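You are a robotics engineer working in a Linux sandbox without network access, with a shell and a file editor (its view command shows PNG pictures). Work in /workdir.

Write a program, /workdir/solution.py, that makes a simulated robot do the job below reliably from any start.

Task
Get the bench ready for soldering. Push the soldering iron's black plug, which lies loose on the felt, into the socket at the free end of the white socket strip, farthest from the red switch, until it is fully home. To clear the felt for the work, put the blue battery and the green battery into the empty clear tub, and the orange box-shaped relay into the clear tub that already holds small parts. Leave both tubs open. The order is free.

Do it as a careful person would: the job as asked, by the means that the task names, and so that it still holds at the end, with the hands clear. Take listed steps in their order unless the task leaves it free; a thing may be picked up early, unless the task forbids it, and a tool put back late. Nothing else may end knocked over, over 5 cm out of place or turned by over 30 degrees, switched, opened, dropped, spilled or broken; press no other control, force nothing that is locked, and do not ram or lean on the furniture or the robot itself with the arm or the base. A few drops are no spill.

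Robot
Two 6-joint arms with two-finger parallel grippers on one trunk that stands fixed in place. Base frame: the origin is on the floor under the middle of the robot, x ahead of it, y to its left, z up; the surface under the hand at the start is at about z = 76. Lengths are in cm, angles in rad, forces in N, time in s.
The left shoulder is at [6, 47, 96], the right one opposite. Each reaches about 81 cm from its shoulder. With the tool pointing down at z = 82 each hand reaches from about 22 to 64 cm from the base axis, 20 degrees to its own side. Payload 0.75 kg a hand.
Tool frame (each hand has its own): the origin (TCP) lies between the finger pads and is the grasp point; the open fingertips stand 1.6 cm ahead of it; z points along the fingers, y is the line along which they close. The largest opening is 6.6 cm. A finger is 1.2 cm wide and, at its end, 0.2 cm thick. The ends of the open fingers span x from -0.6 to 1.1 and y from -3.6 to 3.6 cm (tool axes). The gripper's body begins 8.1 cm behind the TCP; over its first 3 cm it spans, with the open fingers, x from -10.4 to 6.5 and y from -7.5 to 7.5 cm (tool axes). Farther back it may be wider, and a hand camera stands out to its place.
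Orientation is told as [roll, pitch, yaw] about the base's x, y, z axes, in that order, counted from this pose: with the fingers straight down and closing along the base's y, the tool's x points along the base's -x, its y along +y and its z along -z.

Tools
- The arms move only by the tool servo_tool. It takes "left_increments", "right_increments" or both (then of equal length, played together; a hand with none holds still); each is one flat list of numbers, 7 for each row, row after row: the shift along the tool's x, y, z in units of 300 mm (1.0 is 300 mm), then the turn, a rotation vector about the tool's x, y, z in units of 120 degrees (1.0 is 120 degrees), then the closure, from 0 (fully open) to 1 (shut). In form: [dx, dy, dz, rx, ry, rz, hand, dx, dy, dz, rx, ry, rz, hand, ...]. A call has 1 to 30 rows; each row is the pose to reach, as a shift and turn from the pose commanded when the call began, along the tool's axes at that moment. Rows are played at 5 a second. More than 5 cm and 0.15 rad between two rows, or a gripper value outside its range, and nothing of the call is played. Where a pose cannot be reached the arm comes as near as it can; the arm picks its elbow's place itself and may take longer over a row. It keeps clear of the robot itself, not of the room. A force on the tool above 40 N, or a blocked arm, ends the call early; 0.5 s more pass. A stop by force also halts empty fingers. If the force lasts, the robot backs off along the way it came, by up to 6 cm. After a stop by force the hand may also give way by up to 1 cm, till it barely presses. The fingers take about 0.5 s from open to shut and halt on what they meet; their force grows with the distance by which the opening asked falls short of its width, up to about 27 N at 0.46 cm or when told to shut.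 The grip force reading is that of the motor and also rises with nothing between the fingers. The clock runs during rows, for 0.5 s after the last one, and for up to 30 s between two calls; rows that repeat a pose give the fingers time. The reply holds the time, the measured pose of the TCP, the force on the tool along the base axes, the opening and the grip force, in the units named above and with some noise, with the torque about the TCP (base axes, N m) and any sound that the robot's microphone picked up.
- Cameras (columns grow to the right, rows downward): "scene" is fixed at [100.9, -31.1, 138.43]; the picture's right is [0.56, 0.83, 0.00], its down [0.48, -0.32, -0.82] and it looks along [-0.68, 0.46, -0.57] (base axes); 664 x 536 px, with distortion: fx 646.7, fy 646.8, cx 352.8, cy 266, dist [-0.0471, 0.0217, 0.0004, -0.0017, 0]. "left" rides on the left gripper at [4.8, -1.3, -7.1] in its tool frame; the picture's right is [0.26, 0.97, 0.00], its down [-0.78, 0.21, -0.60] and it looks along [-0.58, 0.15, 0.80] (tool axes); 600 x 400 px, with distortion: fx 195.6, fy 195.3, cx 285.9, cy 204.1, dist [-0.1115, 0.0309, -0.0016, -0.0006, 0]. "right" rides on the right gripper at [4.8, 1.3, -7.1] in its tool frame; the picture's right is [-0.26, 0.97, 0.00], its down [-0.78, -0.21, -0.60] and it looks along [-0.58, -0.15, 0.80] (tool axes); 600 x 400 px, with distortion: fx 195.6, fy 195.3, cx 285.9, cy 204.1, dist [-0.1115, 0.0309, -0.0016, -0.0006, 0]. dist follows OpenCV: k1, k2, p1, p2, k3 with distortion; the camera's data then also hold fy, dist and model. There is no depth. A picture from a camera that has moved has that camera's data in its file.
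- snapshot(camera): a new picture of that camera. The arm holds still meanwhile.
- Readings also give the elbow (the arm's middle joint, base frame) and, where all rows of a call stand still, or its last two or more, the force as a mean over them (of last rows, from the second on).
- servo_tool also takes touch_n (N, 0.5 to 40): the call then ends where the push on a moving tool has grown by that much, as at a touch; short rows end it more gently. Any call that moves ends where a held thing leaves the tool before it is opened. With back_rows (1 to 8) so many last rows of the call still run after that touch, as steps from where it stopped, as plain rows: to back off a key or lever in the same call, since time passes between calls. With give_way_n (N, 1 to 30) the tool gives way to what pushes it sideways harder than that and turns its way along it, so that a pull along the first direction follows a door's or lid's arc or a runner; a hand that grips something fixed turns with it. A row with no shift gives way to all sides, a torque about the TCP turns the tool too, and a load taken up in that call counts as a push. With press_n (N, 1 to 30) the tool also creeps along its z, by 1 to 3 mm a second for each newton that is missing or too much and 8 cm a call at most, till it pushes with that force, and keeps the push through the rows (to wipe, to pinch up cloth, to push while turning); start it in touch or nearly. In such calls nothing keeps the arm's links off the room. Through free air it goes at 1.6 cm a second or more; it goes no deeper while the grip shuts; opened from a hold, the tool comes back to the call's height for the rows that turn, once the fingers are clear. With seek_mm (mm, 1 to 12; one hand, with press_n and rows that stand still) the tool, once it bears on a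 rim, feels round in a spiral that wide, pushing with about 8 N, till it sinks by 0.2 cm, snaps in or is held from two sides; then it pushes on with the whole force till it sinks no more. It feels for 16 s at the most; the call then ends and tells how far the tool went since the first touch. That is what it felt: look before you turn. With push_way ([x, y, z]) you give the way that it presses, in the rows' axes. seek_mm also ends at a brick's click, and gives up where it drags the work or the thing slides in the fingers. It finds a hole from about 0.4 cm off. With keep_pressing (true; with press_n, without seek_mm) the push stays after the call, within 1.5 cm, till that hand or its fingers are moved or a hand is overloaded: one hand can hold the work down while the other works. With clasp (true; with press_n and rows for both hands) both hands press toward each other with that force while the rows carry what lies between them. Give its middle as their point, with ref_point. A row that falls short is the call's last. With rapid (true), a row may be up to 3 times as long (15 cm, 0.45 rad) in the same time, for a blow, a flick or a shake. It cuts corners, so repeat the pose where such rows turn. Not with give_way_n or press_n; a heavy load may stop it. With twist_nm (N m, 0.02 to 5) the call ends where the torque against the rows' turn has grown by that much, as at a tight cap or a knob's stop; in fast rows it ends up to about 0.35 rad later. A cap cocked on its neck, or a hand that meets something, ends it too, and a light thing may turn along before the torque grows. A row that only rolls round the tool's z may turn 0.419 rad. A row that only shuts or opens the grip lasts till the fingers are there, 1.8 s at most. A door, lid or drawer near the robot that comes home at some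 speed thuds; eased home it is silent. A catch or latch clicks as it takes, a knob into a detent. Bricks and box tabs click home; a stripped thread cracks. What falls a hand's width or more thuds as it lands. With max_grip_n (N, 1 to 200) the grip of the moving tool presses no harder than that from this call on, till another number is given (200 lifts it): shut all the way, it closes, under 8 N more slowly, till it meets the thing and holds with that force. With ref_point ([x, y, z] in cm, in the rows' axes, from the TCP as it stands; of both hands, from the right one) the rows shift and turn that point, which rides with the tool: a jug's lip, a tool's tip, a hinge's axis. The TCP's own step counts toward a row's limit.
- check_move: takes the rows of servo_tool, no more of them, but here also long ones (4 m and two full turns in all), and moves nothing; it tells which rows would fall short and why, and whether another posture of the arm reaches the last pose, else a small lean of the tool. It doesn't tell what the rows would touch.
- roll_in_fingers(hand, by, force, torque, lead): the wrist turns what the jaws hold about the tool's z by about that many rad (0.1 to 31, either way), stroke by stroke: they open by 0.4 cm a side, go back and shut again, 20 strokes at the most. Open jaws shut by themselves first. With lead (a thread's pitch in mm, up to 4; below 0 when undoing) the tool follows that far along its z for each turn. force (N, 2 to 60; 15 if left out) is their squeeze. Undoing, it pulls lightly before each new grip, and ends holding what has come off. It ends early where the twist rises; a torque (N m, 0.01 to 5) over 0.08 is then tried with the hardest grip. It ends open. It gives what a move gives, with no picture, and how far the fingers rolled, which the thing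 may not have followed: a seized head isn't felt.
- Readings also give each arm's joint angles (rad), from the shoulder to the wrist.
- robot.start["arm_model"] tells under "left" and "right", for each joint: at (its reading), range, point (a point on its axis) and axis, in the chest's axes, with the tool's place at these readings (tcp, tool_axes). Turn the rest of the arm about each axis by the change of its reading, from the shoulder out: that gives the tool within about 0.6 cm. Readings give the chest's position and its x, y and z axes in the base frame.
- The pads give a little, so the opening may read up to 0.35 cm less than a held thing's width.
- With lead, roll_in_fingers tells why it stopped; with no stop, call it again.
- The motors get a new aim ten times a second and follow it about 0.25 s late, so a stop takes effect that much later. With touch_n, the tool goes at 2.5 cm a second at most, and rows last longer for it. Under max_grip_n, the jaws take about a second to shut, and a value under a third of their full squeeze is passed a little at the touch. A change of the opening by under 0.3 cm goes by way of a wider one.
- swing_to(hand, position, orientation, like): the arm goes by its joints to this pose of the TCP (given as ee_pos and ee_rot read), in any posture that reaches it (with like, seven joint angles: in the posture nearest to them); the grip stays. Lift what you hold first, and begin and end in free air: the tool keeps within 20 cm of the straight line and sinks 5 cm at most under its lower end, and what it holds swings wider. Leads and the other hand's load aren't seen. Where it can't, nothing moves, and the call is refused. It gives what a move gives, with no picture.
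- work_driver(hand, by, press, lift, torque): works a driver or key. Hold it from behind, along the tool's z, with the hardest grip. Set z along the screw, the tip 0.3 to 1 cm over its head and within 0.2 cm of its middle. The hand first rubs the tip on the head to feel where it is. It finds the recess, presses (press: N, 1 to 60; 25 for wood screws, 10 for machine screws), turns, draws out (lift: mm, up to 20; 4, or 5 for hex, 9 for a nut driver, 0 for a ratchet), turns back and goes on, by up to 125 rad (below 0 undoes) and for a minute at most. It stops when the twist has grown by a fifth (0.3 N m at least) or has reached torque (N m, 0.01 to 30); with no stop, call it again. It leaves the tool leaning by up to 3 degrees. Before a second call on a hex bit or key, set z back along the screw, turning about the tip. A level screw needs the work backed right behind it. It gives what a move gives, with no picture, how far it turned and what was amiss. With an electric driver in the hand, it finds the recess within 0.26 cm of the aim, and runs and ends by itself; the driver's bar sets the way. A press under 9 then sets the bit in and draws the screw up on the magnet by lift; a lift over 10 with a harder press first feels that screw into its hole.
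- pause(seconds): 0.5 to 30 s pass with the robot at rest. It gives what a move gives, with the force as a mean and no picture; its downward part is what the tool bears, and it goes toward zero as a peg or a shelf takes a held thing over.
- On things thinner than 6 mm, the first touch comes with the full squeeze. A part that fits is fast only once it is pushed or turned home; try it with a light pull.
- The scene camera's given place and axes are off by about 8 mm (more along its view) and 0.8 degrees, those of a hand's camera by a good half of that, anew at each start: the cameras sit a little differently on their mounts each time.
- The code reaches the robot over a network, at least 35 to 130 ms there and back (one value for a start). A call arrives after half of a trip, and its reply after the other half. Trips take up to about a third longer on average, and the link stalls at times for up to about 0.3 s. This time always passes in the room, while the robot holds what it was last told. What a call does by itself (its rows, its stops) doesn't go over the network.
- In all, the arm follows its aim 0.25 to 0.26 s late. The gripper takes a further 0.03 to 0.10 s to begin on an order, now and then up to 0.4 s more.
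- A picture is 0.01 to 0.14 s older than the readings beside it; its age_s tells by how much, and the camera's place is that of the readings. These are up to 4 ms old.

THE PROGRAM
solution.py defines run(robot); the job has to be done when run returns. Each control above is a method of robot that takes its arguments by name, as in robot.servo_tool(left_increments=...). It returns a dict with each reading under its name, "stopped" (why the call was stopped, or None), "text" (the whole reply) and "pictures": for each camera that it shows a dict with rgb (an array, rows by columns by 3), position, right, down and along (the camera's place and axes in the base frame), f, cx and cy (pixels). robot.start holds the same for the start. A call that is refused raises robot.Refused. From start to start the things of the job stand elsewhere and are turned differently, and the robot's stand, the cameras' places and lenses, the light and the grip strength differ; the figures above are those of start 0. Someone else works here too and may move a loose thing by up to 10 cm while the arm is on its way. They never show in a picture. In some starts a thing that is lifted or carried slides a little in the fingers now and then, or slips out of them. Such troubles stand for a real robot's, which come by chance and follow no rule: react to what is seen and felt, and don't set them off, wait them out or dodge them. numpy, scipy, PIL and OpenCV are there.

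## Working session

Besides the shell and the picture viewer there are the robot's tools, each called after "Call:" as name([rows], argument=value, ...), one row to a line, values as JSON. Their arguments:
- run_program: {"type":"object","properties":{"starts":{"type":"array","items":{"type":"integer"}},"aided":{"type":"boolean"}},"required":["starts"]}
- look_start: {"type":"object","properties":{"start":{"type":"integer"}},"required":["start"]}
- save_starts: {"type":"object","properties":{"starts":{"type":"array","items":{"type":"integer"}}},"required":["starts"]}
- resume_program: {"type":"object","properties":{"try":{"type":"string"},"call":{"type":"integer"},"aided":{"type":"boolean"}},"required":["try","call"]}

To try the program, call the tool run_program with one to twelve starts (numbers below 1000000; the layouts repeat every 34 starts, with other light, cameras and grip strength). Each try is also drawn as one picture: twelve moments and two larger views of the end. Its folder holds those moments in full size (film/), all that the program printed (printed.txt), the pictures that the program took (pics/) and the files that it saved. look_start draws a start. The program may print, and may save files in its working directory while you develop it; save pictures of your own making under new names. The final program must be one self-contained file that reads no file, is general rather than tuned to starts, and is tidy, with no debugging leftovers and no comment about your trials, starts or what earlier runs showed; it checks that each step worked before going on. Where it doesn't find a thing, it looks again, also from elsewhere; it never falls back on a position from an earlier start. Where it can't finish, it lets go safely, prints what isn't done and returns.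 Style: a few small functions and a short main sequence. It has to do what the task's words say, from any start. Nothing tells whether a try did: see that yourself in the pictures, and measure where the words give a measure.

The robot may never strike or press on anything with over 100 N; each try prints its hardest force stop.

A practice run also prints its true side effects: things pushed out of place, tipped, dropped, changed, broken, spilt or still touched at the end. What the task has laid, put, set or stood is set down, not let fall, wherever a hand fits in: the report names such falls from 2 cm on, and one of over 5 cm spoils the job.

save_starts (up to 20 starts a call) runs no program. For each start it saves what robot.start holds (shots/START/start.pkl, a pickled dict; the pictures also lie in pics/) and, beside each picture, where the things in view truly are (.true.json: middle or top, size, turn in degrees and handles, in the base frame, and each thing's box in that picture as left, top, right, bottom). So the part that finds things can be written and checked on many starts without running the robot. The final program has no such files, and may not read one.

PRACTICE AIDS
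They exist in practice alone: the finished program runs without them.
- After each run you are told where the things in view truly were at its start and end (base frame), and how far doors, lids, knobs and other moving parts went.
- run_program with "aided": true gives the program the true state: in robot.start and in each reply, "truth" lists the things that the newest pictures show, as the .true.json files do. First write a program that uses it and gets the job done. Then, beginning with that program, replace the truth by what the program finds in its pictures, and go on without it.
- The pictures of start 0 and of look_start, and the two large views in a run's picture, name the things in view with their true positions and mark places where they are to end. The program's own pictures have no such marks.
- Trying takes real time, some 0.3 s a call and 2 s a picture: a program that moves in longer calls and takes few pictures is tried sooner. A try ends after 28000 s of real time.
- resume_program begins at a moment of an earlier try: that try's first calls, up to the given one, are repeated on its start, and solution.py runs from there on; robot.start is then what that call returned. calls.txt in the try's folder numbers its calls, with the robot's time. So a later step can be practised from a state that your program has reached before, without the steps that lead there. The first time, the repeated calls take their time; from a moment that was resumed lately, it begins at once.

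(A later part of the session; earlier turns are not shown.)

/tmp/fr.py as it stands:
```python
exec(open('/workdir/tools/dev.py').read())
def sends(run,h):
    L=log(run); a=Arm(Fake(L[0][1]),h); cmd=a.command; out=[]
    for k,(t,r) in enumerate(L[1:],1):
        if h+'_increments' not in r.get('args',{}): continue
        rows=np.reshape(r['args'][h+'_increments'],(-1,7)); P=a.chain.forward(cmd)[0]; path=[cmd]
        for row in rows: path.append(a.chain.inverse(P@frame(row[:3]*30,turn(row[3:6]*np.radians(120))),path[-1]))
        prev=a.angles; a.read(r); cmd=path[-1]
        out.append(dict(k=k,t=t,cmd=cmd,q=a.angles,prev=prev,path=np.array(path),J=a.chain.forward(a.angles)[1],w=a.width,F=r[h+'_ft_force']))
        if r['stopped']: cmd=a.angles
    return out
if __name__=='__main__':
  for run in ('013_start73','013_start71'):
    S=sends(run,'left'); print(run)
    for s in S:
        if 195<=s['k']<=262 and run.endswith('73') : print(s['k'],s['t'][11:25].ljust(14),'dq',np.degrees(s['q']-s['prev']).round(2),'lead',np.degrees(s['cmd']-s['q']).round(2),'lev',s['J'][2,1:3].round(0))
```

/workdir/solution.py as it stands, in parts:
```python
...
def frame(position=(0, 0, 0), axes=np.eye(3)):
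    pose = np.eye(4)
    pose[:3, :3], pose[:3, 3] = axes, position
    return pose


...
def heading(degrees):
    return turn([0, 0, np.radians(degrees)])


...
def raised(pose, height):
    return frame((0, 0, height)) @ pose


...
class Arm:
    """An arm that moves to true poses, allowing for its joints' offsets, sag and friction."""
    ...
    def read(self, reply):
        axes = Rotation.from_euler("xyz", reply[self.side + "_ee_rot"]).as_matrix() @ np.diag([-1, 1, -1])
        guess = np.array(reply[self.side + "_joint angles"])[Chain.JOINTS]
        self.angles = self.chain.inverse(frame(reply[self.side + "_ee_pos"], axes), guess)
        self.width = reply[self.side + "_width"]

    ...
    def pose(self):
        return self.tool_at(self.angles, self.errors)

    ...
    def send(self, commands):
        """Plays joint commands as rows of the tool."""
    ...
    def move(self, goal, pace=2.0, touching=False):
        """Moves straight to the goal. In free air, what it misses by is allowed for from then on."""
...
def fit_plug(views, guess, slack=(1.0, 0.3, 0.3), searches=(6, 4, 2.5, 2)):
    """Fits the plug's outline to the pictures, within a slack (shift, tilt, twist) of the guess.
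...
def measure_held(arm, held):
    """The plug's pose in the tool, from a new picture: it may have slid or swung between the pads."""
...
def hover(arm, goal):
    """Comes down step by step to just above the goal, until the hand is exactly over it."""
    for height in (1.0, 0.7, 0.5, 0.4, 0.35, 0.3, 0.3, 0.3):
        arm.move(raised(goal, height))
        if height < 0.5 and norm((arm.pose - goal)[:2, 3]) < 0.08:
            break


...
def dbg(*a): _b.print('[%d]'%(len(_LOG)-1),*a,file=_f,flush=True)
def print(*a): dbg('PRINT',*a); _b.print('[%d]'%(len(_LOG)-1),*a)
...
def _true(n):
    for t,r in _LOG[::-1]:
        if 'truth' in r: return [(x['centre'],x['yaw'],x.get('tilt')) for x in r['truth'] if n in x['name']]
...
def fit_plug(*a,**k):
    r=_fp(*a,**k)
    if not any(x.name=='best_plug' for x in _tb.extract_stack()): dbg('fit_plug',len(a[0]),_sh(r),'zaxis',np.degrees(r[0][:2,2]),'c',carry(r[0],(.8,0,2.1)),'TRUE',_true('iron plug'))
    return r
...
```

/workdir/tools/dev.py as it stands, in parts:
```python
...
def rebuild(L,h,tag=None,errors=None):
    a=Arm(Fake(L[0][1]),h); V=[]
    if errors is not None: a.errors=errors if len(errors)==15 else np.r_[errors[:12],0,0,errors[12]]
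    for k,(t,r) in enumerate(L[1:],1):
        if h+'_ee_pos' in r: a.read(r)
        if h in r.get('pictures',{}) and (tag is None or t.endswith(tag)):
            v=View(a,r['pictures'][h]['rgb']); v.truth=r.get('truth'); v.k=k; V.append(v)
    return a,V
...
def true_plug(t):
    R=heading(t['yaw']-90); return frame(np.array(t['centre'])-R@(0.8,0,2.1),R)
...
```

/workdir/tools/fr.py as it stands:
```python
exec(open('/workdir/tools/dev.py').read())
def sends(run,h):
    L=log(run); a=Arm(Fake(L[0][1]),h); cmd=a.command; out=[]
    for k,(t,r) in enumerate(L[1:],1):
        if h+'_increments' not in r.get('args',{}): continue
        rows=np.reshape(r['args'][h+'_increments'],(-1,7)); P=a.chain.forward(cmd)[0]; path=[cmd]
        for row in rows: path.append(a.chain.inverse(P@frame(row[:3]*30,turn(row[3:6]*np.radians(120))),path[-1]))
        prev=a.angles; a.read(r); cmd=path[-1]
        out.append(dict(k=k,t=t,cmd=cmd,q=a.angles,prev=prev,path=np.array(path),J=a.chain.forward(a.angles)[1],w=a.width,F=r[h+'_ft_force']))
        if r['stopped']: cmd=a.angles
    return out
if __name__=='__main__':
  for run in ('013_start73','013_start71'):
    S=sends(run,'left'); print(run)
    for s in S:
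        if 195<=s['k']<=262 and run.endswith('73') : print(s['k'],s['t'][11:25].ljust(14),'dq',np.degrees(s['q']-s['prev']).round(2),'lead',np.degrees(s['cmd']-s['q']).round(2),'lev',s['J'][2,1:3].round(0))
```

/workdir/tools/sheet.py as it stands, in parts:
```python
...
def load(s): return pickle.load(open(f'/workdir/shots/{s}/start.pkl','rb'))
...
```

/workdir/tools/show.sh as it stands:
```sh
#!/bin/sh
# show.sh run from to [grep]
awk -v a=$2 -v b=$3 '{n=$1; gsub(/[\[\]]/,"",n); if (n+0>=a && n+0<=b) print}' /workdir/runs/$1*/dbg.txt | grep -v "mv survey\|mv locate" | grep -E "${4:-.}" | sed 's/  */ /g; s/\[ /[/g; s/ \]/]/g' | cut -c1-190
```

Call:
run_program(starts=[71,73,70,74], aided=true)

```text
start 71: the program ran to its end; ended at 431 s after 317 calls; force stops 2, the hardest at 40 N; side effects: none; picture: runs/014_start71/film.png
truly, at the start (base frame, cm): soldering iron plug middle [45.9, -2.4, 78.1], turned 77.0 degrees; socket middle [65.0, 19.0, 79.6], turned 90.0 degrees; penlight battery middle [34.1, 1.0, 76.7], turned -17.0 degrees; lidded spare tub middle [33.8, 13.7, 78.7], turned -158.0 degrees; penlight battery middle [52.4, 22.8, 76.7], turned 142.0 degrees; orange power relay middle [41.2, -34.2, 77.0], turned 103.0 degrees; clear parts tub middle [49.0, -11.0, 78.8], turned 90.0 degrees; black capacitor middle [47.3, -13.3, 77.0], turned -145.0 degrees; blue relay middle [49.1, -11.1, 78.3], turned -128.0 degrees; small yellow transformer middle [46.4, -10.1, 77.0], turned 55.0 degrees; black transistor middle [49.0, -13.8, 76.6], turned 140.0 degrees; dark purple capacitor middle [48.1, -10.8, 77.0], turned 140.0 degrees; pale yellow disc capacitor middle [48.5, -8.9, 77.6], turned 109.0 degrees; dark green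 capacitor middle [47.1, -8.5, 77.0], turned 90.0 degrees; grey box fuse middle [50.2, -14.0, 76.6], turned 70.0 degrees; long black capacitor middle [49.9, -11.5, 77.0], turned 142.0 degrees
truly, at the end (base frame, cm): soldering iron plug middle [65.8, 19.0, 80.4], turned 90.0 degrees; socket middle [65.0, 19.0, 79.6], turned 90.0 degrees; penlight battery middle [33.8, 13.9, 77.1], turned -59.0 degrees; lidded spare tub middle [33.8, 13.7, 78.7], turned -158.0 degrees; penlight battery middle [33.8, 13.6, 78.4], turned -160.0 degrees; orange power relay middle [49.3, -10.7, 80.1], turned 110.0 degrees; clear parts tub middle [49.0, -11.0, 78.8], turned 90.0 degrees; cross screwdriver middle [35.0, -45.0, 77.5], turned 90.0 degrees; fume fan middle [44.0, 64.5, 95.9], turned 0.0 degrees; fume fan cord middle [52.8, 47.1, 77.0]; bottom right parts cabinet drawer middle [11.5, 70.9, 94.9], slid to 0.0 (shut 0.0, open 12.5); black capacitor middle [47.4, -13.3, 77.0], turned -145.0 degrees; steel tweezers middle [59.2, -35.5, 76.4], turned 90.0 degrees; black transistor middle [49.0, -13.7, 76.6], turned 140.0 degrees; tweezers leg middle [59.8, -36.3, 76.4], turned to -0.0 degrees (shut 0.0, open 5.0); grey box fuse middle [50.2, -14.0, 76.6], turned 70.0 degrees
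truly, parts that move: fume fan vanes turns from 0 (shut) to 180 (open) degrees: -0 at the start, -0 to -0 on the way, -0 at the end; fume fan speed dial turns from 0 (shut) to 120 (open) degrees: 0 at the start, 0 to 0 on the way, 0 at the end; bottom right parts cabinet drawer slides from 0 (shut) to 125 (open) mm: 0 at the start, 0 to 0 on the way, 0 at the end; bench mains switch turns from -12 (shut) to 12 (open) degrees: -12 at the start, -12 to -12 on the way, -12 at the end; multimeter dial turns from 0 (shut) to 180 (open) degrees: 0 at the start, 0 to 0 on the way, 0 at the end; tweezers leg turns from 0 (shut) to 5 (open) degrees: -0 at the start, -0 to -0 on the way, -0 at the end
[283] plug: the left arm was stopped: stopped in row 4 (left hand): the force on the tool passed its limit at 40 N (the readings are from after the stop); the commanded pose is now the measured one
[308] plug: the left arm was stopped: stopped in row 4 (left hand): the force on the tool passed its limit at 40 N (the readings are from after the stop); the commanded pose is now the measured one
[317] The bench is ready.

start 73: the program ran to its end; ended at 420 s after 316 calls; force stops 2, the hardest at 40 N; side effects: none; picture: runs/014_start73/film.png
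truly, at the start (base frame, cm): soldering iron plug middle [57.8, 7.0, 78.1], turned 124.0 degrees; socket middle [65.0, 19.0, 79.6], turned 90.0 degrees; penlight battery middle [47.1, 2.6, 76.7], turned -167.0 degrees; lidded spare tub middle [38.9, 21.2, 78.7], turned -12.0 degrees; penlight battery middle [51.2, 14.1, 76.7], turned 83.0 degrees; orange power relay middle [33.6, -23.3, 77.0], turned 54.0 degrees; clear parts tub middle [49.0, -11.0, 78.8], turned 90.0 degrees; small yellow transformer middle [46.4, -10.2, 77.0], turned 55.0 degrees; blue relay middle [49.1, -11.1, 78.3], turned -128.0 degrees; dark green capacitor middle [47.1, -8.5, 77.0], turned 90.0 degrees; black capacitor middle [47.3, -13.3, 77.0], turned -145.0 degrees; pale yellow disc capacitor middle [48.5, -8.9, 77.6], turned 109.0 degrees; dark purple capacitor middle [48.1, -10.8, 77.0], turned 140.0 degrees; fume fan vanes middle [44.0, 60.3, 102.5], turned to -0.0 degrees (shut 0.0, open 180.0); black transistor middle [49.0, -13.8, 76.6], turned 140.0 degrees; long black capacitor middle [49.9, -11.5, 77.0], turned 142.0 degrees
truly, at the end (base frame, cm): soldering iron plug middle [65.8, 19.0, 80.4], turned 90.0 degrees; socket middle [65.0, 19.0, 79.6], turned 90.0 degrees; penlight battery middle [39.2, 21.0, 77.1], turned 140.0 degrees; lidded spare tub middle [39.0, 21.1, 78.7], turned -12.0 degrees; penlight battery middle [38.9, 21.2, 78.4], turned -140.0 degrees; orange power relay middle [49.7, -10.6, 80.1], turned 60.0 degrees; clear parts tub middle [49.0, -11.0, 78.8], turned 90.0 degrees; cross screwdriver middle [35.0, -45.0, 77.5], turned 90.0 degrees; fume fan speed dial middle [44.0, 57.5, 80.7], turned to 0.0 degrees (shut 0.0, open 120.0); fume fan middle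 [44.0, 64.5, 95.9], turned 0.0 degrees; fume fan cord middle [52.9, 47.1, 77.0]; black capacitor middle [47.3, -13.3, 77.0], turned -145.0 degrees; steel tweezers middle [59.2, -35.5, 76.4], turned 90.0 degrees; black transistor middle [49.0, -13.8, 76.6], turned 140.0 degrees; tweezers leg middle [59.8, -36.4, 76.4], turned to -0.0 degrees (shut 0.0, open 5.0); small yellow transformer middle [46.4, -10.2, 77.0], turned 55.0 degrees
truly, parts that move: fume fan vanes turns from 0 (shut) to 180 (open) degrees: -0 at the start, -0 to -0 on the way, -0 at the end; fume fan speed dial turns from 0 (shut) to 120 (open) degrees: 0 at the start, 0 to 0 on the way, 0 at the end; tweezers leg turns from 0 (shut) to 5 (open) degrees: -0 at the start, -0 to -0 on the way, -0 at the end; bench mains switch turns from -12 (shut) to 12 (open) degrees: -12 at the start, -12 to -12 on the way, -12 at the end; multimeter dial turns from 0 (shut) to 180 (open) degrees: 0 at the start, 0 to 0 on the way, 0 at the end
[282] plug: the left arm was stopped: stopped in row 4 (left hand): the force on the tool passed its limit at 40 N (the readings are from after the stop); the commanded pose is now the measured one
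[307] plug: the left arm was stopped: stopped in row 5 (left hand): the force on the tool passed its limit at 40 N (the readings are from after the stop); the commanded pose is now the measured one
[316] The bench is ready.

start 70: the program ran to its end; ended at 507 s after 399 calls; force stops 1, the hardest at 40 N; side effects: none; picture: runs/014_start70/film.png
truly, at the start (base frame, cm): soldering iron plug middle [51.7, 0.8, 78.1], turned 35.0 degrees; socket middle [65.0, 14.0, 79.6], turned 90.0 degrees; penlight battery middle [34.2, 9.8, 76.7], turned 0.0 degrees; lidded spare tub middle [34.5, 21.2, 78.7], turned 117.0 degrees; penlight battery middle [56.2, 16.6, 76.7], turned -157.0 degrees; orange power relay middle [30.5, -31.3, 77.0], turned -86.0 degrees; clear parts tub middle [49.0, -16.0, 78.8], turned 90.0 degrees; small yellow transformer middle [46.4, -15.1, 77.0], turned 55.0 degrees; dark green capacitor middle [47.1, -13.5, 77.0], turned 90.0 degrees; pale yellow disc capacitor middle [48.5, -13.9, 77.6], turned 109.0 degrees; blue relay middle [49.1, -16.1, 78.3], turned -128.0 degrees; dark purple capacitor middle [48.1, -15.8, 77.0], turned 140.0 degrees; black capacitor middle [47.3, -18.3, 77.0], turned -145.0 degrees; long black capacitor middle [49.9, -16.5, 77.0], turned 142.0 degrees; black transistor middle [49.0, -18.8, 76.6], turned 140.0 degrees; grey box fuse middle [50.2, -19.0, 76.6], turned 70.0 degrees
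truly, at the end (base frame, cm): soldering iron plug middle [65.8, 14.0, 80.4], turned 90.0 degrees; socket middle [65.0, 14.0, 79.6], turned 90.0 degrees; penlight battery middle [34.7, 21.2, 77.1], turned -42.0 degrees; lidded spare tub middle [34.5, 21.2, 78.7], turned 117.0 degrees; penlight battery middle [35.2, 20.8, 78.4], turned 139.0 degrees; orange power relay middle [50.9, -13.9, 78.8], turned -29.0 degrees; clear parts tub middle [49.1, -16.0, 78.8], turned 90.0 degrees; cross screwdriver middle [35.0, -50.0, 77.5], turned 90.0 degrees; fume fan middle [44.0, 59.5, 95.9], turned 0.0 degrees; fume fan cord middle [52.8, 42.1, 77.0]; black capacitor middle [47.4, -18.3, 77.0], turned -145.0 degrees; black transistor middle [49.1, -18.7, 76.6], turned 140.0 degrees; small yellow transformer middle [46.5, -15.1, 77.0], turned 55.0 degrees; blue relay middle [49.2, -15.9, 78.3], turned -127.0 degrees; grey box fuse middle [50.2, -19.0, 76.6], turned 70.0 degrees; long black capacitor middle [50.1, -16.4, 77.0], turned 141.0 degrees
truly, parts that move: fume fan vanes turns from 0 (shut) to 180 (open) degrees: -0 at the start, -0 to -0 on the way, -0 at the end; fume fan speed dial turns from 0 (shut) to 120 (open) degrees: 0 at the start, 0 to 0 on the way, 0 at the end; bottom right parts cabinet drawer slides from 0 (shut) to 125 (open) mm: 0 at the start, 0 to 0 on the way, 0 at the end; bench mains switch turns from -12 (shut) to 12 (open) degrees: -12 at the start, -12 to -12 on the way, -12 at the end; multimeter dial turns from 0 (shut) to 180 (open) degrees: 0 at the start, 0 to 0 on the way, 0 at the end; third third parts cabinet drawer slides from 0 (shut) to 125 (open) mm: 0 at the start, 0 to 0 on the way, 0 at the end; tweezers leg turns from 0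 (shut) to 5 (open) degrees: -0 at the start, -0 to -0 on the way, -0 at the end
[329] plug: the pins do not find the holes
[390] plug: the left arm was stopped: stopped in row 5 (left hand): the force on the tool passed its limit at 40 N (the readings are from after the stop); the commanded pose is now the measured one
[399] The bench is ready.

start 74: the program ran to its end; ended at 686 s after 476 calls; force stops 1, the hardest at 40 N; side effects: none; picture: runs/014_start74/film.png
truly, at the start (base frame, cm): soldering iron plug middle [47.4, 5.5, 78.1], turned -153.0 degrees; socket middle [65.0, 14.0, 79.6], turned 90.0 degrees; penlight battery middle [32.8, -7.6, 76.7], turned -168.0 degrees; lidded spare tub middle [34.3, 16.4, 78.7], turned -116.0 degrees; penlight battery middle [47.0, 20.2, 76.7], turned -162.0 degrees; orange power relay middle [48.7, -38.6, 77.0], turned 179.0 degrees; clear parts tub middle [49.0, -16.0, 78.8], turned 90.0 degrees; small yellow transformer middle [46.4, -15.2, 77.0], turned 55.0 degrees; blue relay middle [49.1, -16.1, 78.3], turned -128.0 degrees; black capacitor middle [47.3, -18.3, 77.0], turned -145.0 degrees; pale yellow disc capacitor middle [48.5, -13.9, 77.6], turned 109.0 degrees; dark purple capacitor middle [48.1, -15.8, 77.0], turned 140.0 degrees; dark grey inductor middle [48.7, -13.8, 76.9], turned 90.0 degrees; long black capacitor middle [49.9, -16.5, 77.0], turned 142.0 degrees; red film capacitor middle [50.1, -13.1, 76.7], turned 160.0 degrees; black flux brush middle [56.9, -27.8, 76.4], turned 93.0 degrees
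truly, at the end (base frame, cm): soldering iron plug middle [64.2, 14.0, 80.4], turned -90.0 degrees; socket middle [65.0, 14.0, 79.6], turned 90.0 degrees; penlight battery middle [34.1, 16.5, 77.1], turned 139.0 degrees; lidded spare tub middle [34.4, 16.3, 78.7], turned -116.0 degrees; penlight battery middle [34.4, 16.4, 78.4], turned 61.0 degrees; orange power relay middle [49.5, -15.3, 80.1], turned -140.0 degrees; clear parts tub middle [49.0, -16.0, 78.8], turned 90.0 degrees; fume fan vanes middle [44.0, 55.3, 102.5], turned to -0.0 degrees (shut 0.0, open 180.0); cross screwdriver middle [35.0, -50.0, 77.5], turned 90.0 degrees; fume fan speed dial middle [44.0, 52.5, 80.7], turned to 0.0 degrees (shut 0.0, open 120.0); fume fan middle [44.0, 59.5, 95.9], turned 0.0 degrees; third right parts cabinet drawer middle [11.5, 65.9, 102.2], slid to 0.0 (shut 0.0, open 12.5); second right parts cabinet drawer middle [11.5, 65.9, 109.5], slid to 0.0 (shut 0.0, open 12.5); bottom right parts cabinet drawer middle [11.5, 65.9, 94.9], slid to 0.0 (shut 0.0, open 12.5); fume fan cord middle [52.9, 42.1, 77.0]; black capacitor middle [47.4, -18.3, 77.0], turned -145.0 degrees
truly, parts that move: fume fan vanes turns from 0 (shut) to 180 (open) degrees: -0 at the start, -0 to -0 on the way, -0 at the end; fume fan speed dial turns from 0 (shut) to 120 (open) degrees: 0 at the start, 0 to 0 on the way, 0 at the end; third right parts cabinet drawer slides from 0 (shut) to 125 (open) mm: 0 at the start, 0 to 0 on the way, 0 at the end; second right parts cabinet drawer slides from 0 (shut) to 125 (open) mm: 0 at the start, 0 to 0 on the way, 0 at the end; bottom right parts cabinet drawer slides from 0 (shut) to 125 (open) mm: 0 at the start, 0 to 0 on the way, 0 at the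 end; top right parts cabinet drawer slides from 0 (shut) to 125 (open) mm: 0 at the start, 0 to 0 on the way, 0 at the end; bench mains switch turns from -12 (shut) to 12 (open) degrees: -12 at the start, -12 to -12 on the way, -12 at the end; multimeter dial turns from 0 (shut) to 180 (open) degrees: 0 at the start, 0 to 0 on the way, 0 at the end
[194] green battery: the hand does not get into the empty tub
[247] green battery: the hand does not get into the empty tub
[302] green battery: the hand does not get into the empty tub
[463] plug: the left arm was stopped: stopped in row 6 (left hand): the force on the tool passed its limit at 40 N (the readings are from after the stop); the commanded pose is now the measured one
[476] The bench is ready.
```

```bash
cd /workdir && tools/show.sh 014_start71 196 317 | cut -c1-150; tools/show.sh 014_start70 195 330 "fit_plug|lower [0-9-]|plan_|socket"| cut -c1-170
```

```text
[196] find_socket [64.74 18.86 79.93] y-0.2 t0.0 
[200] best_plug [44.68 -2.31 76.11] y-13.0 t2.0 0.86 zaxis [1.77 0.86] TRUE [([45.9, -2.4, 78.1], 77.0, 1)]
[200] best_plug [46.35 -5.93 78.02] y-85.3 t17.7 0.09 zaxis [-12.57 -12.04] TRUE [([45.9, -2.4, 78.1], 77.0, 1)]
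[200] find_plug [44.68 -2.31 76.11] y-13.0 t2.0 TRUE [([45.9, -2.4, 78.1], 77.0, 1)]
[200] plan_plugging 0.11 [0. 0. 3.15] y156.0 t33.0 [64.74 18.86 79.93] y-0.2 t0.0
[201] mv pick_plug [41.91 0.12 86.] err [0.14 0.04 0.48] [-0.4 -0.4 0.2] F [13.0, -20.9, -4.4] w 6.55
[202] mv pick_plug [41.91 0.12 85.18] err [0.07 0.01 0.29] [-0.2 -0.2 -0.1] F [1.0, -1.9, 5.0] w 6.55
[203] mv pick_plug [41.91 0.12 85.18] err [0.02 -0. 0.04] [-0. -0.1 0.1] F [-6.2, 11.4, 2.2] w 6.55
[204] fit_plug 1 [44.67 -2.27 75.94] y-14.4 t3.2 0.88 zaxis [3.02 -0.97] c [45.55 -2.5 77.99] TRUE [([45.9, -2.4, 78.1], 77.0, 1)]
[204] fit_plug 3 [44.69 -2.3 76.02] y-13.3 t1.8 0.88 zaxis [1.82 0.2] c [45.53 -2.48 78.1] TRUE [([45.9, -2.4, 78.1], 77.0, 1)]
[205] mv pick_plug [43.37 -1.12 82.15] err [-0.12 0.28 -0.21] [0.5 0.3 -0.1] F [-12.8, 16.7, 3.7] w 6.55
[206] mv pick_plug [43.37 -1.12 82.15] err [0.03 -0.1 0.] [0.1 -0. 0.1] F [-7.7, 12.1, 3.0] w 6.55
[207] fit_plug 1 [44.63 -2.21 76.02] y-13.5 t3.2 0.93 zaxis [2.99 -1.01] c [45.51 -2.43 78.07] TRUE [([45.9, -2.4, 78.1], 77.0, 1)]
[207] fit_plug 4 [44.67 -2.26 76.03] y-13.7 t2.2 0.87 zaxis [2.15 -0.26] c [45.52 -2.46 78.1] TRUE [([45.9, -2.4, 78.1], 77.0, 1)]
[209] mv pick_plug [44.39 -1.94 80.04] err [0.02 -0.02 0.01] [0.1 -0.1 -0.1] F [-13.9, 17.1, 3.2] w 5.35
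[210] mv pick_plug [44.78 -2.27 79.18] err [-0.02 0.03 -0.06] [0.2 -0.1 -0.1] F [-14.5, 18.7, 4.9] w 5.35
[212] fit_plug 1 [44.75 -2.22 76.17] y-13.7 t0.6 0.93 zaxis [0.5 -0.24] c [45.55 -2.42 78.26] TRUE [([46.0, -2.4, 78.1], 77.0, 1)]
[213] mv insert [44.8 -2.29 86.] err [-0.02 0.13 -0.21] [0. 0.1 0.1] F [-1.1, 2.0, -10.0] w 3.4
[214] mv insert [64.78 18.81 86.] err [-0. -0.34 -0.09] [-0.3 0.6 -0.1] F [-27.2, 11.7, -0.2] w 3.4
[215] mv insert [64.78 18.81 84.94] err [0.19 -0.36 0.51] [-0.7 -0.2 0.1] F [6.4, -2.5, 5.3] w 3.4
[216] mv insert [64.78 18.81 84.34] err [0.21 -0.28 0.48] [-0.5 -0.4 0.] F [5.5, -4.1, 5.2] w 3.4
[217] fit_plug 1 [64.96 18.53 81.78] y-0.2 t0.8 0.98 zaxis [0.61 0.59] c [65.78 18.55 83.87] TRUE [([66.0, 18.7, 83.9], 91.0, 1)]
[218] mv insert/hover [64.74 18.83 83.96] err [0.06 -0.26 0.08] [-0.2 0.1 -0.3] F [25.3, -11.6, -4.1] w 3.4
[219] mv insert/hover [64.74 18.83 83.66] err [0.14 -0.13 0.25] [-0.2 -0.4 -0.1] F [18.7, -8.9, -5.6] w 3.4
[220] mv insert/hover [64.74 18.83 83.46] err [0.2 -0.11 0.39] [-0.4 -0.7 -0.1] F [2.5, -2.1, 3.8] w 3.4
[221] mv insert/hover [64.74 18.83 83.36] err [0.05 0.05 0.06] [-0. -0.1 0.1] F [1.7, -1.0, 4.2] w 3.4
[222] mv insert/lower [64.74 18.83 83.08] err [-0.06 -0.13 -0.06] [-0. 0.1 -0.2] F [8.4, -2.0, 4.6] w 3.4
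[223] mv insert/lower [64.74 18.83 82.73] err [0.03 -0.1 0.19] [0. -0.2 0.1] F [-3.3, 0.5, 6.7] w 3.4
[224] mv insert/lower [64.74 18.83 82.38] err [0.05 -0.1 0.52] [-0.2 -0.1 -0.1] F [0.8, -0.5, 9.1] w 3.4
[225] mv insert/lower [64.74 18.83 82.03] err [0.12 -0.11 0.89] [-0.3 -0.4 -0.2] F [-1.5, 0.2, 13.0] w 3.4
[225] lower 1.25 
[226] mv insert [64.74 18.83 83.76] err [0.02 0.02 -0.13] [0. 0.1 0.] F [4.8, -3.5, -7.7] w 3.4
[227] mv insert [64.74 18.83 84.36] err [-0.01 -0.01 -0.1] [-0.1 0. 0.2] F [-1.2, 1.8, -9.9] w 3.4
[228] fit_plug 1 [64.64 18.88 81.23] y-0.1 t3.6 0.98 zaxis [3.45 -0.99] c [65.57 18.84 83.28] TRUE [([65.8, 19.0, 83.3], 91.0, 3)]
[229] mv insert/hover [64.65 18.86 83.97] err [-0.06 -0.03 -0.07] [0.3 0.2 -0.4] F [26.5, -12.7, -5.9] w 3.4
[230] mv insert/hover [64.65 18.86 83.67] err [0.01 -0.03 0.02] [0. -0.1 -0.] F [-0.5, 0.0, 4.8] w 3.4
[231] mv insert/hover [64.65 18.86 83.47] err [-0.03 -0.07 -0.12] [-0.1 0.1 -0.1] F [-11.3, 4.5, 2.5] w 3.4
[232] mv insert/hover [64.65 18.86 83.37] err [0.02 -0.02 -0.01] [-0.1 -0. -0.] F [20.3, -10.6, -6.5] w 3.4
[233] mv insert/lower [64.65 18.86 83.01] err [0.13 0.04 -0.01] [-0.1 -0.2 0.3] F [-8.1, 3.5, 4.4] w 3.4
[234] mv insert/lower [64.65 18.86 82.66] err [0.14 0.04 0.34] [-0.4 -0.2 0.2] F [-1.0, -0.6, 8.1] w 3.4
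[235] mv insert/lower [64.65 18.86 82.31] err [0.16 -0. 0.69] [-0.3 -0.4 -0.1] F [-6.8, 4.1, 9.4] w 3.4
[236] mv insert/lower [64.65 18.86 81.96] err [0.24 -0.08 1.05] [-0.4 -0.7 -0.1] F [-9.5, 5.8, 9.9] w 3.4
[236] lower 1.34 
[237] mv insert [64.65 18.86 83.77] err [0.08 -0.12 0.02] [0.2 0. -0.1] F [1.2, -0.4, -9.4] w 3.4
[238] mv insert [64.83 18.78 84.37] err [0.02 -0.06 0.09] [-0.4 0.3 0.2] F [-3.7, 0.6, -9.8] w 3.4
[239] fit_plug 1 [64.91 18.7 81.42] y-0.1 t0.7 0.97 zaxis [0.56 0.36] c [65.73 18.71 83.51] TRUE [([66.0, 18.9, 83.6], 91.0, 1)]
[240] mv insert/hover [64.83 18.78 83.96] err [0.03 -0.16 0.26] [-0.1 -0.2 -0.1] F [6.3, -1.7, 5.4] w 3.4
[241] mv insert/hover [64.83 18.78 83.66] err [0.04 -0.1 0.03] [-0.2 -0.1 -0.1] F [-3.3, 1.3, 4.0] w 3.4
[242] mv insert/hover [64.83 18.78 83.46] err [0.06 -0.01 0.06] [-0.1 -0. -0.] F [2.4, -2.3, 4.7] w 3.4
[243] mv insert/hover [64.83 18.78 83.36] err [0.03 -0.01 0.05] [-0.2 0.1 0.3] F [-2.3, 1.7, 4.5] w 3.4
[244] mv insert/lower [64.83 18.78 83.07] err [0.09 -0.04 0.2] [-0.1 -0.1 0.] F [4.0, -1.2, 5.4] w 3.4
[245] mv insert/lower [64.83 18.78 82.72] err [0.11 -0.06 0.3] [-0.1 -0.1 -0.1] F [-3.1, 1.5, 7.2] w 3.4
[246] mv insert/lower [64.83 18.78 82.37] err [0.21 -0.14 0.65] [-0.2 -0.7 -0.1] F [5.8, -2.2, 7.6] w 3.4
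[247] mv insert/lower [64.83 18.78 82.02] err [0.27 -0.17 0.97] [-0.3 -1. -0.3] F [-6.3, 2.6, 9.7] w 3.4
[247] lower 1.32 
[248] mv insert [64.83 18.78 83.76] err [0.07 -0. 0.02] [-0.4 -0.1 0.1] F [2.3, -2.1, -8.4] w 3.4
[249] mv insert [64.47 18.95 84.36] err [0.07 0.16 -0.01] [0.2 -0.2 0.1] F [23.9, -11.2, -6.3] w 3.4
[250] fit_plug 1 [64.65 19.13 81.33] y-0.1 t0.4 0.98 zaxis [-0.19 -0.35] c [65.44 19.11 83.43] TRUE [([65.7, 19.3, 83.5], 91.0, 1)]
[251] mv insert/hover [64.46 18.95 83.96] err [0.02 -0.17 0.3] [-0.3 -0.4 -0.5] F [-3.1, 1.4, 4.4] w 3.4
[252] mv insert/hover [64.46 18.95 83.66] err [-0.07 -0.01 -0.16] [0. 0.2 0.1] F [-22.1, 11.2, 2.8] w 3.4
[253] mv insert/hover [64.46 18.95 83.46] err [0.02 -0.07 0.03] [-0.3 0.1 0.1] F [-10.9, 4.2, 3.1] w 3.4
[254] mv insert/hover [64.46 18.95 83.36] err [0.05 -0.02 0.06] [-0.1 -0.1 -0.] F [5.6, -3.7, 5.1] w 3.4
[255] mv insert/lower [64.46 18.95 83.07] err [-0.02 0.01 0.] [0. -0. 0.] F [-3.6, 2.0, 3.1] w 3.4
[256] mv insert/lower [64.46 18.95 82.72] err [0.06 -0.02 0.19] [-0.2 -0.2 0.2] F [-20.0, 9.4, 3.4] w 3.4
[257] mv insert/lower [64.46 18.95 82.37] err [0.12 -0.03 0.36] [-0.2 -0.2 0.2] F [-17.7, 8.5, 4.4] w 3.4
[258] mv insert/lower [64.46 18.95 82.02] err [0.11 -0.09 0.56] [-0.5 -0.5 -0.2] F [5.3, -4.0, 7.8] w 3.4
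[259] mv insert/lower [64.46 18.95 81.67] err [0.12 -0.13 0.75] [-0.1 -0.7 -0.2] F [-17.6, 9.4, 10.0] w 3.4
[259] lower 0.76 
[260] bear 10 [64.58 18.86 81.95] F [6.4, -3.5, 11.9] w 3.4
[261] mv draw_back/let_go [64.58 18.86 81.95] err [-0.01 -0.01 -0.01] [0.2 -0.1 -0.2] F [0.0, 0.1, 5.3] w 3.4
[263] mv draw_back [61.46 20.14 86.26] err [-0.03 0.03 0.18] [-0.2 -0.4 -0.2] F [22.5, -10.2, -5.2] w 5.42
[265] mv plug_in_socket [61.38 20.47 88.72] err [-0.09 0.16 -0.18] [0.5 0.6 0.7] F [-28.0, 8.9, -2.1] w 6.59
[267] mv plug_in_socket [62.32 20.03 88.93] err [0.08 0.26 -0.04] [0.2 -0. 0.2] F [-26.4, 13.9, -1.1] w 6.59
[269] mv plug_in_socket [61.39 20.47 88.72] err [0.09 -0.03 0.12] [0.3 -0.2 0.3] F [-7.3, 5.4, 2.5] w 6.59
[270] best_plug [64.7 18.81 78.87] y-0.6 t0.7 0.67 zaxis [0.7 -0.06] TRUE [([65.8, 19.0, 81.0], 90.0, 1)]
[270] plug_in_socket [64.7 18.81 78.87] y-0.6 t0.7 
[272] mv push_home [64.51 18.97 87.16] err [0.24 -0.09 0.7] [-0.4 -0.5 0.4] F [6.1, -3.1, 6.2] w 0.0
[273] mv push_home/hover [64.51 18.97 85.8] err [0.1 -0.04 0.31] [-0.2 -0.5 -0.1] F [5.7, -3.5, 5.5] w 0.0
[274] mv push_home/hover [64.51 18.97 85.5] err [-0.04 0.05 -0.23] [-0.1 0.2 -0.] F [-12.6, 5.3, 2.9] w 0.0
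[275] mv push_home/hover [64.51 18.97 85.3] err [-0.01 -0.02 -0.1] [-0.2 0.1 0.2] F [-11.8, 6.3, 2.9] w 0.0
[276] mv push_home/hover [64.51 18.97 85.2] err [0. -0.03 -0.01] [-0.1 0. -0.1] F [0.7, 0.1, 4.2] w 0.0
[277] mv push_home/lower [64.51 18.97 84.84] err [0.05 -0.07 0.15] [0. -0.2 0.] F [-3.8, 1.7, 4.4] w 0.0
[278] mv push_home/lower [64.51 18.97 84.49] err [0.07 -0.08 0.47] [0.1 -0.3 -0.1] F [2.0, -1.9, 6.6] w 0.0
[279] mv push_home/lower [64.51 18.97 84.16] err [0.17 -0.08 0.79] [-0.1 -0.5 -0.2] F [-3.1, 0.6, 7.6] w 0.0
[279] lower 0.79 
[280] bear 10 [64.76 18.89 84.88] F [-3.5, 1.3, 14.5] w 0.0
[281] bear 18 [64.83 18.8 84.73] F [0.6, -1.2, 23.5] w 0.0
[282] bear 26 [64.88 18.77 84.69] F [-13.6, 6.3, 31.9] w 0.0
[283] PRINT plug: the left arm was stopped: stopped in row 4 (left hand): the force on the tool passed its limit at 40 N (the readings are from after 
[284] mv clear_hand/let_go [64.87 18.64 84.72] err [0.01 0.04 -0.02] [0.2 -0.4 -0.2] F [23.5, -11.4, 2.5] w 0.0
[286] mv clear_hand [64.81 18.81 86.] err [0.04 0.24 0.9] [0. -0.9 0.3] F [17.6, -8.7, -6.2] w 2.6
[288] mv plug_in_socket [61.38 20.47 88.72] err [-0.07 0.15 0.78] [0. -0.9 0.2] F [-22.7, 8.6, -2.5] w 6.59
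[290] mv plug_in_socket [62.32 20.03 88.93] err [-0.02 0.34 0.73] [0.3 -0.7 0.4] F [-24.3, 12.3, -2.0] w 6.59
[292] mv plug_in_socket [61.39 20.47 88.72] err [-0.01 0.18 0.59] [0.2 -0.6 0.4] F [-26.3, 14.9, -2.6] w 6.59
[293] best_plug [64.67 18.82 78.66] y-0.4 t1.4 0.64 zaxis [1.06 -0.84] TRUE [([65.8, 19.0, 80.8], 90.0, 1)]
[293] plug_in_socket [64.67 18.82 78.66] y-0.4 t1.4 
[295] mv push_home [64.51 18.97 87.16] err [-0.14 0.11 0.09] [0.3 -0.2 0.3] F [5.4, -4.2, 7.5] w 0.0
[296] mv push_home/hover [64.51 18.97 85.58] err [-0.11 0.04 0.2] [0. 0. 0.2] F [3.6, -1.4, 5.2] w 0.0
[297] mv push_home/hover [64.51 18.97 85.28] err [0.19 0. 0.56] [0. -0.5 -0.] F [-23.4, 11.3, 2.3] w 0.0
[298] mv push_home/hover [64.51 18.97 85.08] err [0.08 -0.03 0.44] [-0.3 -0.5 -0.1] F [6.3, -2.9, 5.6] w 0.0
[299] mv push_home/hover [64.51 18.97 84.98] err [0.02 0.17 0.3] [0.2 -0.2 0.2] F [-23.0, 10.8, 0.9] w 0.0
[300] mv push_home/hover [64.51 18.97 84.93] err [0.04 -0.14 0.5] [-0.2 -0.3 -0.1] F [-23.3, 11.5, 1.8] w 0.0
[301] mv push_home/hover [64.51 18.97 84.88] err [-0.02 0.11 0.14] [0.1 -0.2 -0.2] F [-9.6, 3.8, 2.7] w 0.0
[302] mv push_home/hover [64.51 18.97 84.88] err [-0.07 -0. 0.23] [-0.3 0.2 -0.1] F [-23.3, 10.8, 0.5] w 0.0
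[303] mv push_home/lower [64.51 18.97 84.76] err [0.06 -0.11 0.46] [-0.3 -0.4 -0.1] F [-14.2, 6.3, 2.8] w 0.0
[304] mv push_home/lower [64.51 18.97 84.41] err [0.12 -0.15 0.52] [-0.2 -0.6 0.] F [-2.8, 2.3, 4.2] w 0.0
[304] lower 0.77 
[305] bear 10 [64.64 18.81 84.71] F [3.6, -1.1, 13.2] w 0.0
[306] bear 18 [64.64 18.69 84.62] F [-9.8, 4.6, 20.7] w 0.0
[307] bear 26 [64.68 18.79 84.3] F [-3.9, 2.3, 30.4] w 0.0
[308] PRINT plug: the left arm was stopped: stopped in row 4 (left hand): the force on the tool passed its limit at 40 N (the readings are from after 
[309] mv clear_hand [64.69 18.78 86.] err [0.01 -0.13 0.74] [-0.2 -0.9 -0.4] F [-2.7, 1.2, -9.8] w 0.0
[311] mv plug_in_socket [61.38 20.47 88.72] err [0.07 -0.06 0.45] [-0.2 -0.5 0.1] F [-25.8, 10.2, -1.7] w 6.59
[313] mv plug_in_socket [62.32 20.03 88.93] err [-0.04 -0.12 0.48] [-0.1 -0.5 -0.2] F [-27.3, 13.5, -1.3] w 6.59
[315] mv plug_in_socket [61.39 20.47 88.72] err [-0.05 -0. 0.52] [-0.1 -0.3 0.2] F [-25.4, 15.2, -2.6] w 6.59
[316] best_plug [64.67 18.79 78.23] y-0.4 t1.4 0.71 zaxis [1.25 0.6] TRUE [([65.8, 19.0, 80.4], 90.0, 1)]
[316] plug_in_socket [64.67 18.79 78.23] y-0.4 t1.4 
[317] mv [28. 37. 104.] err [-0.18 0.21 -0.] [0.1 -0.3 0.] F [13.0, -6.4, 4.9] w 6.59
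[317] PRINT The bench is ready.
[195] mv measure_socket [62.21 18.23 88.81] err [0.07 -0.09 0.01] [0.1 -0.1 -0.1] F [-26.0, 12.8, -1.9] w 6.55
[197] mv measure_socket [61.7 18.37 88.71] err [-0.02 0.12 0.] [0.1 0.4 0.3] F [-23.8, 14.9, -1.5] w 6.55
[198] find_socket [65.05 14.29 79.91] y0.3 t0.0 
[202] plan_plugging 1.31 [0. 0. 3.15] y162.0 t36.0 [65.05 14.29 79.91] y0.3 t0.0
[206] fit_plug 1 [51.25 1.66 75.99] y-54.9 t1.5 0.94 zaxis [0.68 -1.33] c [51.74 0.96 78.06] TRUE [([51.7, 0.8, 78.1], 35.0, 0)]
[206] fit_plug 3 [51.25 1.62 76.] y-54.6 t0.6 0.89 zaxis [0.51 -0.25] c [51.73 0.96 78.1] TRUE [([51.7, 0.8, 78.1], 35.0, 0)]
[208] fit_plug 1 [51.22 1.67 76.] y-54.5 t1.2 0.97 zaxis [0.71 -1.02] c [51.71 0.98 78.08] TRUE [([51.7, 0.8, 78.1], 35.0, 0)]
[208] fit_plug 4 [51.24 1.64 76.] y-54.4 t0.7 0.91 zaxis [0.56 -0.48] c [51.73 0.97 78.09] TRUE [([51.7, 0.8, 78.1], 35.0, 0)]
[214] fit_plug 1 [51.26 1.66 75.98] y-54.4 t1.2 0.91 zaxis [0.46 -1.16] c [51.74 0.97 78.07] TRUE [([51.7, 0.8, 78.1], 35.0, 0)]
[219] fit_plug 1 [65.11 14.13 81.48] y0.1 t0.6 1.0 zaxis [-0.34 0.48] c [65.9 14.15 83.58] TRUE [([65.9, 13.9, 83.6], 89.0, 1)]
[230] fit_plug 1 [65.22 14.15 81.37] y0.1 t0.7 0.99 zaxis [-0.62 0.23] c [66. 14.16 83.47] TRUE [([66.0, 13.9, 83.5], 89.0, 1)]
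[245] fit_plug 1 [65.3 14.12 81.62] y0.4 t0.2 0.96 zaxis [0.09 0.23] c [66.11 14.14 83.72] TRUE [([66.1, 13.8, 83.8], 90.0, 1)]
[260] fit_plug 1 [65.06 14.25 81.65] y0.7 t0.7 1.0 zaxis [-0.01 0.67] c [65.86 14.28 83.75] TRUE [([65.8, 14.0, 83.8], 90.0, 1)]
[272] fit_plug 1 [65.17 14.33 81.5] y0.2 t1.1 0.99 zaxis [1.05 -0.35] c [66.01 14.32 83.59] TRUE [([66.0, 14.0, 83.6], 89.0, 0)]
[284] fit_plug 1 [64.94 14.13 81.69] y0.2 t7.5 1.0 zaxis [7.12 -2.26] c [65.99 14.05 83.67] TRUE [([66.0, 13.8, 83.8], 89.0, 7)]
[299] fit_plug 1 [65.37 14.16 81.22] y0.2 t0.5 1.0 zaxis [0.45 -0.05] c [66.19 14.16 83.31] TRUE [([66.1, 13.9, 83.4], 89.0, 0)]
[310] fit_plug 1 [64.82 14.4 81.67] y0.5 t0.1 1.0 zaxis [-0.07 0.08] c [65.61 14.4 83.77] TRUE [([65.5, 14.1, 83.8], 89.0, 1)]
```

```bash
cd /workdir && cat > /tmp/mkexp.py <<'E'
import sys
exec(open('/workdir/tools/fr.py').read().split("if __name__")[0])
run,k=sys.argv[1],int(sys.argv[2])
L=log(run); S=[s for s in sends(run,'left') if s['k']<=k]; e=L[0][1]['errors_left']
a,W=rebuild(L[:k+1],'left',None,e); v=W[-1]; t=[t for t in v.truth if 'iron plug' in t['name']][0]
P,sh=fit_plug([v],true_plug(t),(.4,.1,.01),(8,5,3,2)); print('#',sh,P[:3,3],v.k)
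print('E_=np.array(%s); C_=np.array(%s); H_=np.array(%s)'%(e.tolist(),S[-1]['cmd'].tolist(),(inv(v.tool)@P).tolist()))
E
python /tmp/mkexp.py 014_start71 217 > /tmp/state.py; cut -c1-200 /tmp/state.py; sed -n 215,220p runs/014_start71/calls.txt | cut -c1-100
python - <<'E'
import pickle
L=pickle.load(open('/workdir/runs/014_start71/log.pkl','rb'))
for k in (282,283,284,285,307,308): print(k,L[k][0],L[k][1]['left_width'],L[k][1]['left_ft_force'],L[k][1]['left_ee_pos'],L[k][1]['left_grip_force'])
print(L[283][1]['text'][:900])
E
cat > exp/e7.py <<'E'
def _exp(robot):
    arm=Arm(robot,'left'); arm.errors=E_; arm.command=C_; arm.opening=0; held=H_
    seat=frame((64.74,18.86,79.93),heading(-0.2))
    goal=seat@inv(held)
    for h in (1.0,0.8):
        arm.move(raised(goal,h))
        for i in range(4):
            q=arm.angles; p=arm.pose; arm.send([arm.command]); dbg('same',np.degrees(arm.angles-q),(arm.pose-p)[:3,3],np.degrees(arm.command-arm.angles))
    for off in ((0.15,0),(0,0.15),(-0.2,-0.2)):
        held=measure_held(arm,held); goal=frame((*off,0))@seat@inv(held)
        hover(arm,goal)
        r=robot.servo_tool(left_increments=[0,0,0,0,0,0,1]*3,press_n=10,seek_mm=4,push_way=(-arm.pose[2,:3]).tolist())
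        arm.read(r); dbg('SEEK',off,(arm.pose-goal)[:3,3],r['stopped'],r['text'][:700].replace('\n',' | '),_true('iron plug'))
        held=measure_held(arm,held)
        q=arm.angles; arm.send([arm.command]); dbg('same',np.degrees(arm.angles-q),r['left_ft_force'])
        for i in range(3): arm.move(raised(goal,1.4),touching=True)
        lead=arm.lead(arm.angles); arm.command=arm.angles+lead
        for i in range(2): arm.move(raised(goal,1.4))
_run=_exp
E
cat src/[1-9]*.py /tmp/state.py exp/e7.py > solution.py
```

```text
# 0.9833333333333333 [64.97 18.53 81.78] 217
E_=np.array([0.004939888814143585, 0.003402239995760282, 0.0023273865426675735, 0.0022873693332644586, -0.001122149091409466, 0.04757757817297974, 0.10490493058915203, -0.6263063724355995, 0.130989440
215 308.3 s servo_tool
216 309.4 s servo_tool
217 309.4 s snapshot
218 310.5 s servo_tool
219 311.5 s servo_tool
220 312.5 s servo_tool
282 servo_tool push_home/bear_down 0.0 [-13.6, 6.3, 31.9] [65.14, 18.92, 84.73] 25.9
283 servo_tool push_home/bear_down 1.39 [-6.7, 2.9, -1.3] [65.13, 18.79, 84.76] 0.0
284 servo_tool clear_hand/let_go 0.0 [23.5, -11.4, 2.5] [65.14, 18.83, 84.74] 0.0
285 servo_tool clear_hand/let_go/grip 2.6 [10.4, -7.3, 0.0] [65.07, 18.96, 84.65] 0.1
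307 servo_tool push_home/bear_down 0.0 [-3.9, 2.3, 30.4] [64.94, 18.94, 84.34] 25.9
308 servo_tool push_home/bear_down 0.0 [-3.1, 1.5, -0.6] [64.95, 18.93, 84.42] 0.0
time_s: 383.9
left_ee_pos: [65.13, 18.79, 84.76]
left_ee_rot: [0.038, -0.588, -0.51]
left_ft_force: [-6.7, 2.9, -1.3]
left_torque: [-0.17, -0.27, 0.0]
left_width: 1.39
left_grip_force: 0.0
left_joint angles: [0.445, 0.836, 0.0, 1.086, -0.003, 0.632, -0.051]
left_elbow: [29.69, 35.71, 111.7]
right_ee_pos: [28.27, -37.47, 103.74]
right_ee_rot: [-0.031, -0.047, 0.033]
right_ft_force: [0.8, -0.1, 0.0]
right_torque: [-0.03, 0.01, -0.02]
right_width: 6.57
right_grip_force: 0.0
right_joint angles: [0.443, -0.405, 0.0, 2.049, -0.047, 1.466, 0.414]
right_elbow: [0.31, -49.7, 125.9]
left joints allow a turn about the tool's z of: [2.967, -2.967]
chest position: [0.0, -0.0, 96.01]
chest axes: [[1.0, 0.0, 0.0], [0.0, 1.0, 0.0], [0.0, 0.0, 1.0]]
stops so far: 1, the hardest at 40 N
stopped in row 4 (left hand): the force on the tool passed its limit at 40 N (the readings are from after the stop); the
```

Call:
resume_program(try="014_start71", call=217, aided=true)

```text
start 71: the program ran to its end; ended at 403 s after 55 calls; force stops 1, the hardest at 40 N; side effects: iron plug is still touched; picture: runs/015_start71/film.png
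truly, at the start (base frame, cm): soldering iron plug middle [45.9, -2.4, 78.1], turned 77.0 degrees; socket middle [65.0, 19.0, 79.6], turned 90.0 degrees; penlight battery middle [34.1, 1.0, 76.7], turned -17.0 degrees; lidded spare tub middle [33.8, 13.7, 78.7], turned -158.0 degrees; penlight battery middle [52.4, 22.8, 76.7], turned 142.0 degrees; orange power relay middle [41.2, -34.2, 77.0], turned 103.0 degrees; clear parts tub middle [49.0, -11.0, 78.8], turned 90.0 degrees; black capacitor middle [47.3, -13.3, 77.0], turned -145.0 degrees; blue relay middle [49.1, -11.1, 78.3], turned -128.0 degrees; small yellow transformer middle [46.4, -10.1, 77.0], turned 55.0 degrees; black transistor middle [49.0, -13.8, 76.6], turned 140.0 degrees; dark purple capacitor middle [48.1, -10.8, 77.0], turned 140.0 degrees; pale yellow disc capacitor middle [48.5, -8.9, 77.6], turned 109.0 degrees; dark green capacitor middle [47.1, -8.5, 77.0], turned 90.0 degrees; grey box fuse middle [50.2, -14.0, 76.6], turned 70.0 degrees; long black capacitor middle [49.9, -11.5, 77.0], turned 142.0 degrees
truly, at the end (base frame, cm): soldering iron plug middle [63.5, 19.6, 82.8], turned 83.0 degrees; socket middle [65.0, 19.0, 79.6], turned 90.0 degrees; penlight battery middle [33.8, 13.9, 77.1], turned -59.0 degrees; lidded spare tub middle [33.8, 13.7, 78.7], turned -158.0 degrees; penlight battery middle [33.8, 13.6, 78.4], turned -160.0 degrees; orange power relay middle [49.3, -10.7, 80.1], turned 110.0 degrees; clear parts tub middle [49.0, -11.0, 78.8], turned 90.0 degrees; fume fan plug middle [64.2, 36.6, 80.4], turned -90.0 degrees; insulating tape middle [71.6, 4.3, 76.9], turned 94.0 degrees; black test probe middle [81.5, 30.5, 76.5], turned 0.0 degrees; orange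 multimeter middle [83.5, 38.0, 78.1], turned 90.0 degrees; multimeter dial middle [84.0, 38.0, 79.5], turned to 0.0 degrees (shut 0.0, open 180.0); cross screwdriver middle [35.0, -45.0, 77.5], turned 90.0 degrees; fume fan cord middle [52.8, 47.1, 77.0]; solder wire reel middle [64.8, -8.7, 77.4], turned 70.0 degrees; red film capacitor middle [50.1, -8.1, 76.7], turned 160.0 degrees
truly, parts that move: fume fan vanes turns from 0 (shut) to 180 (open) degrees: -0 at the start, -0 to -0 on the way, -0 at the end; fume fan speed dial turns from 0 (shut) to 120 (open) degrees: 0 at the start, 0 to 0 on the way, 0 at the end; bottom right parts cabinet drawer slides from 0 (shut) to 125 (open) mm: 0 at the start, 0 to 0 on the way, 0 at the end; multimeter dial turns from 0 (shut) to 180 (open) degrees: 0 at the start, 0 to 0 on the way, 0 at the end; tweezers leg turns from 0 (shut) to 5 (open) degrees: -0 at the start, -0 to -0 on the way, -0 at the end
```

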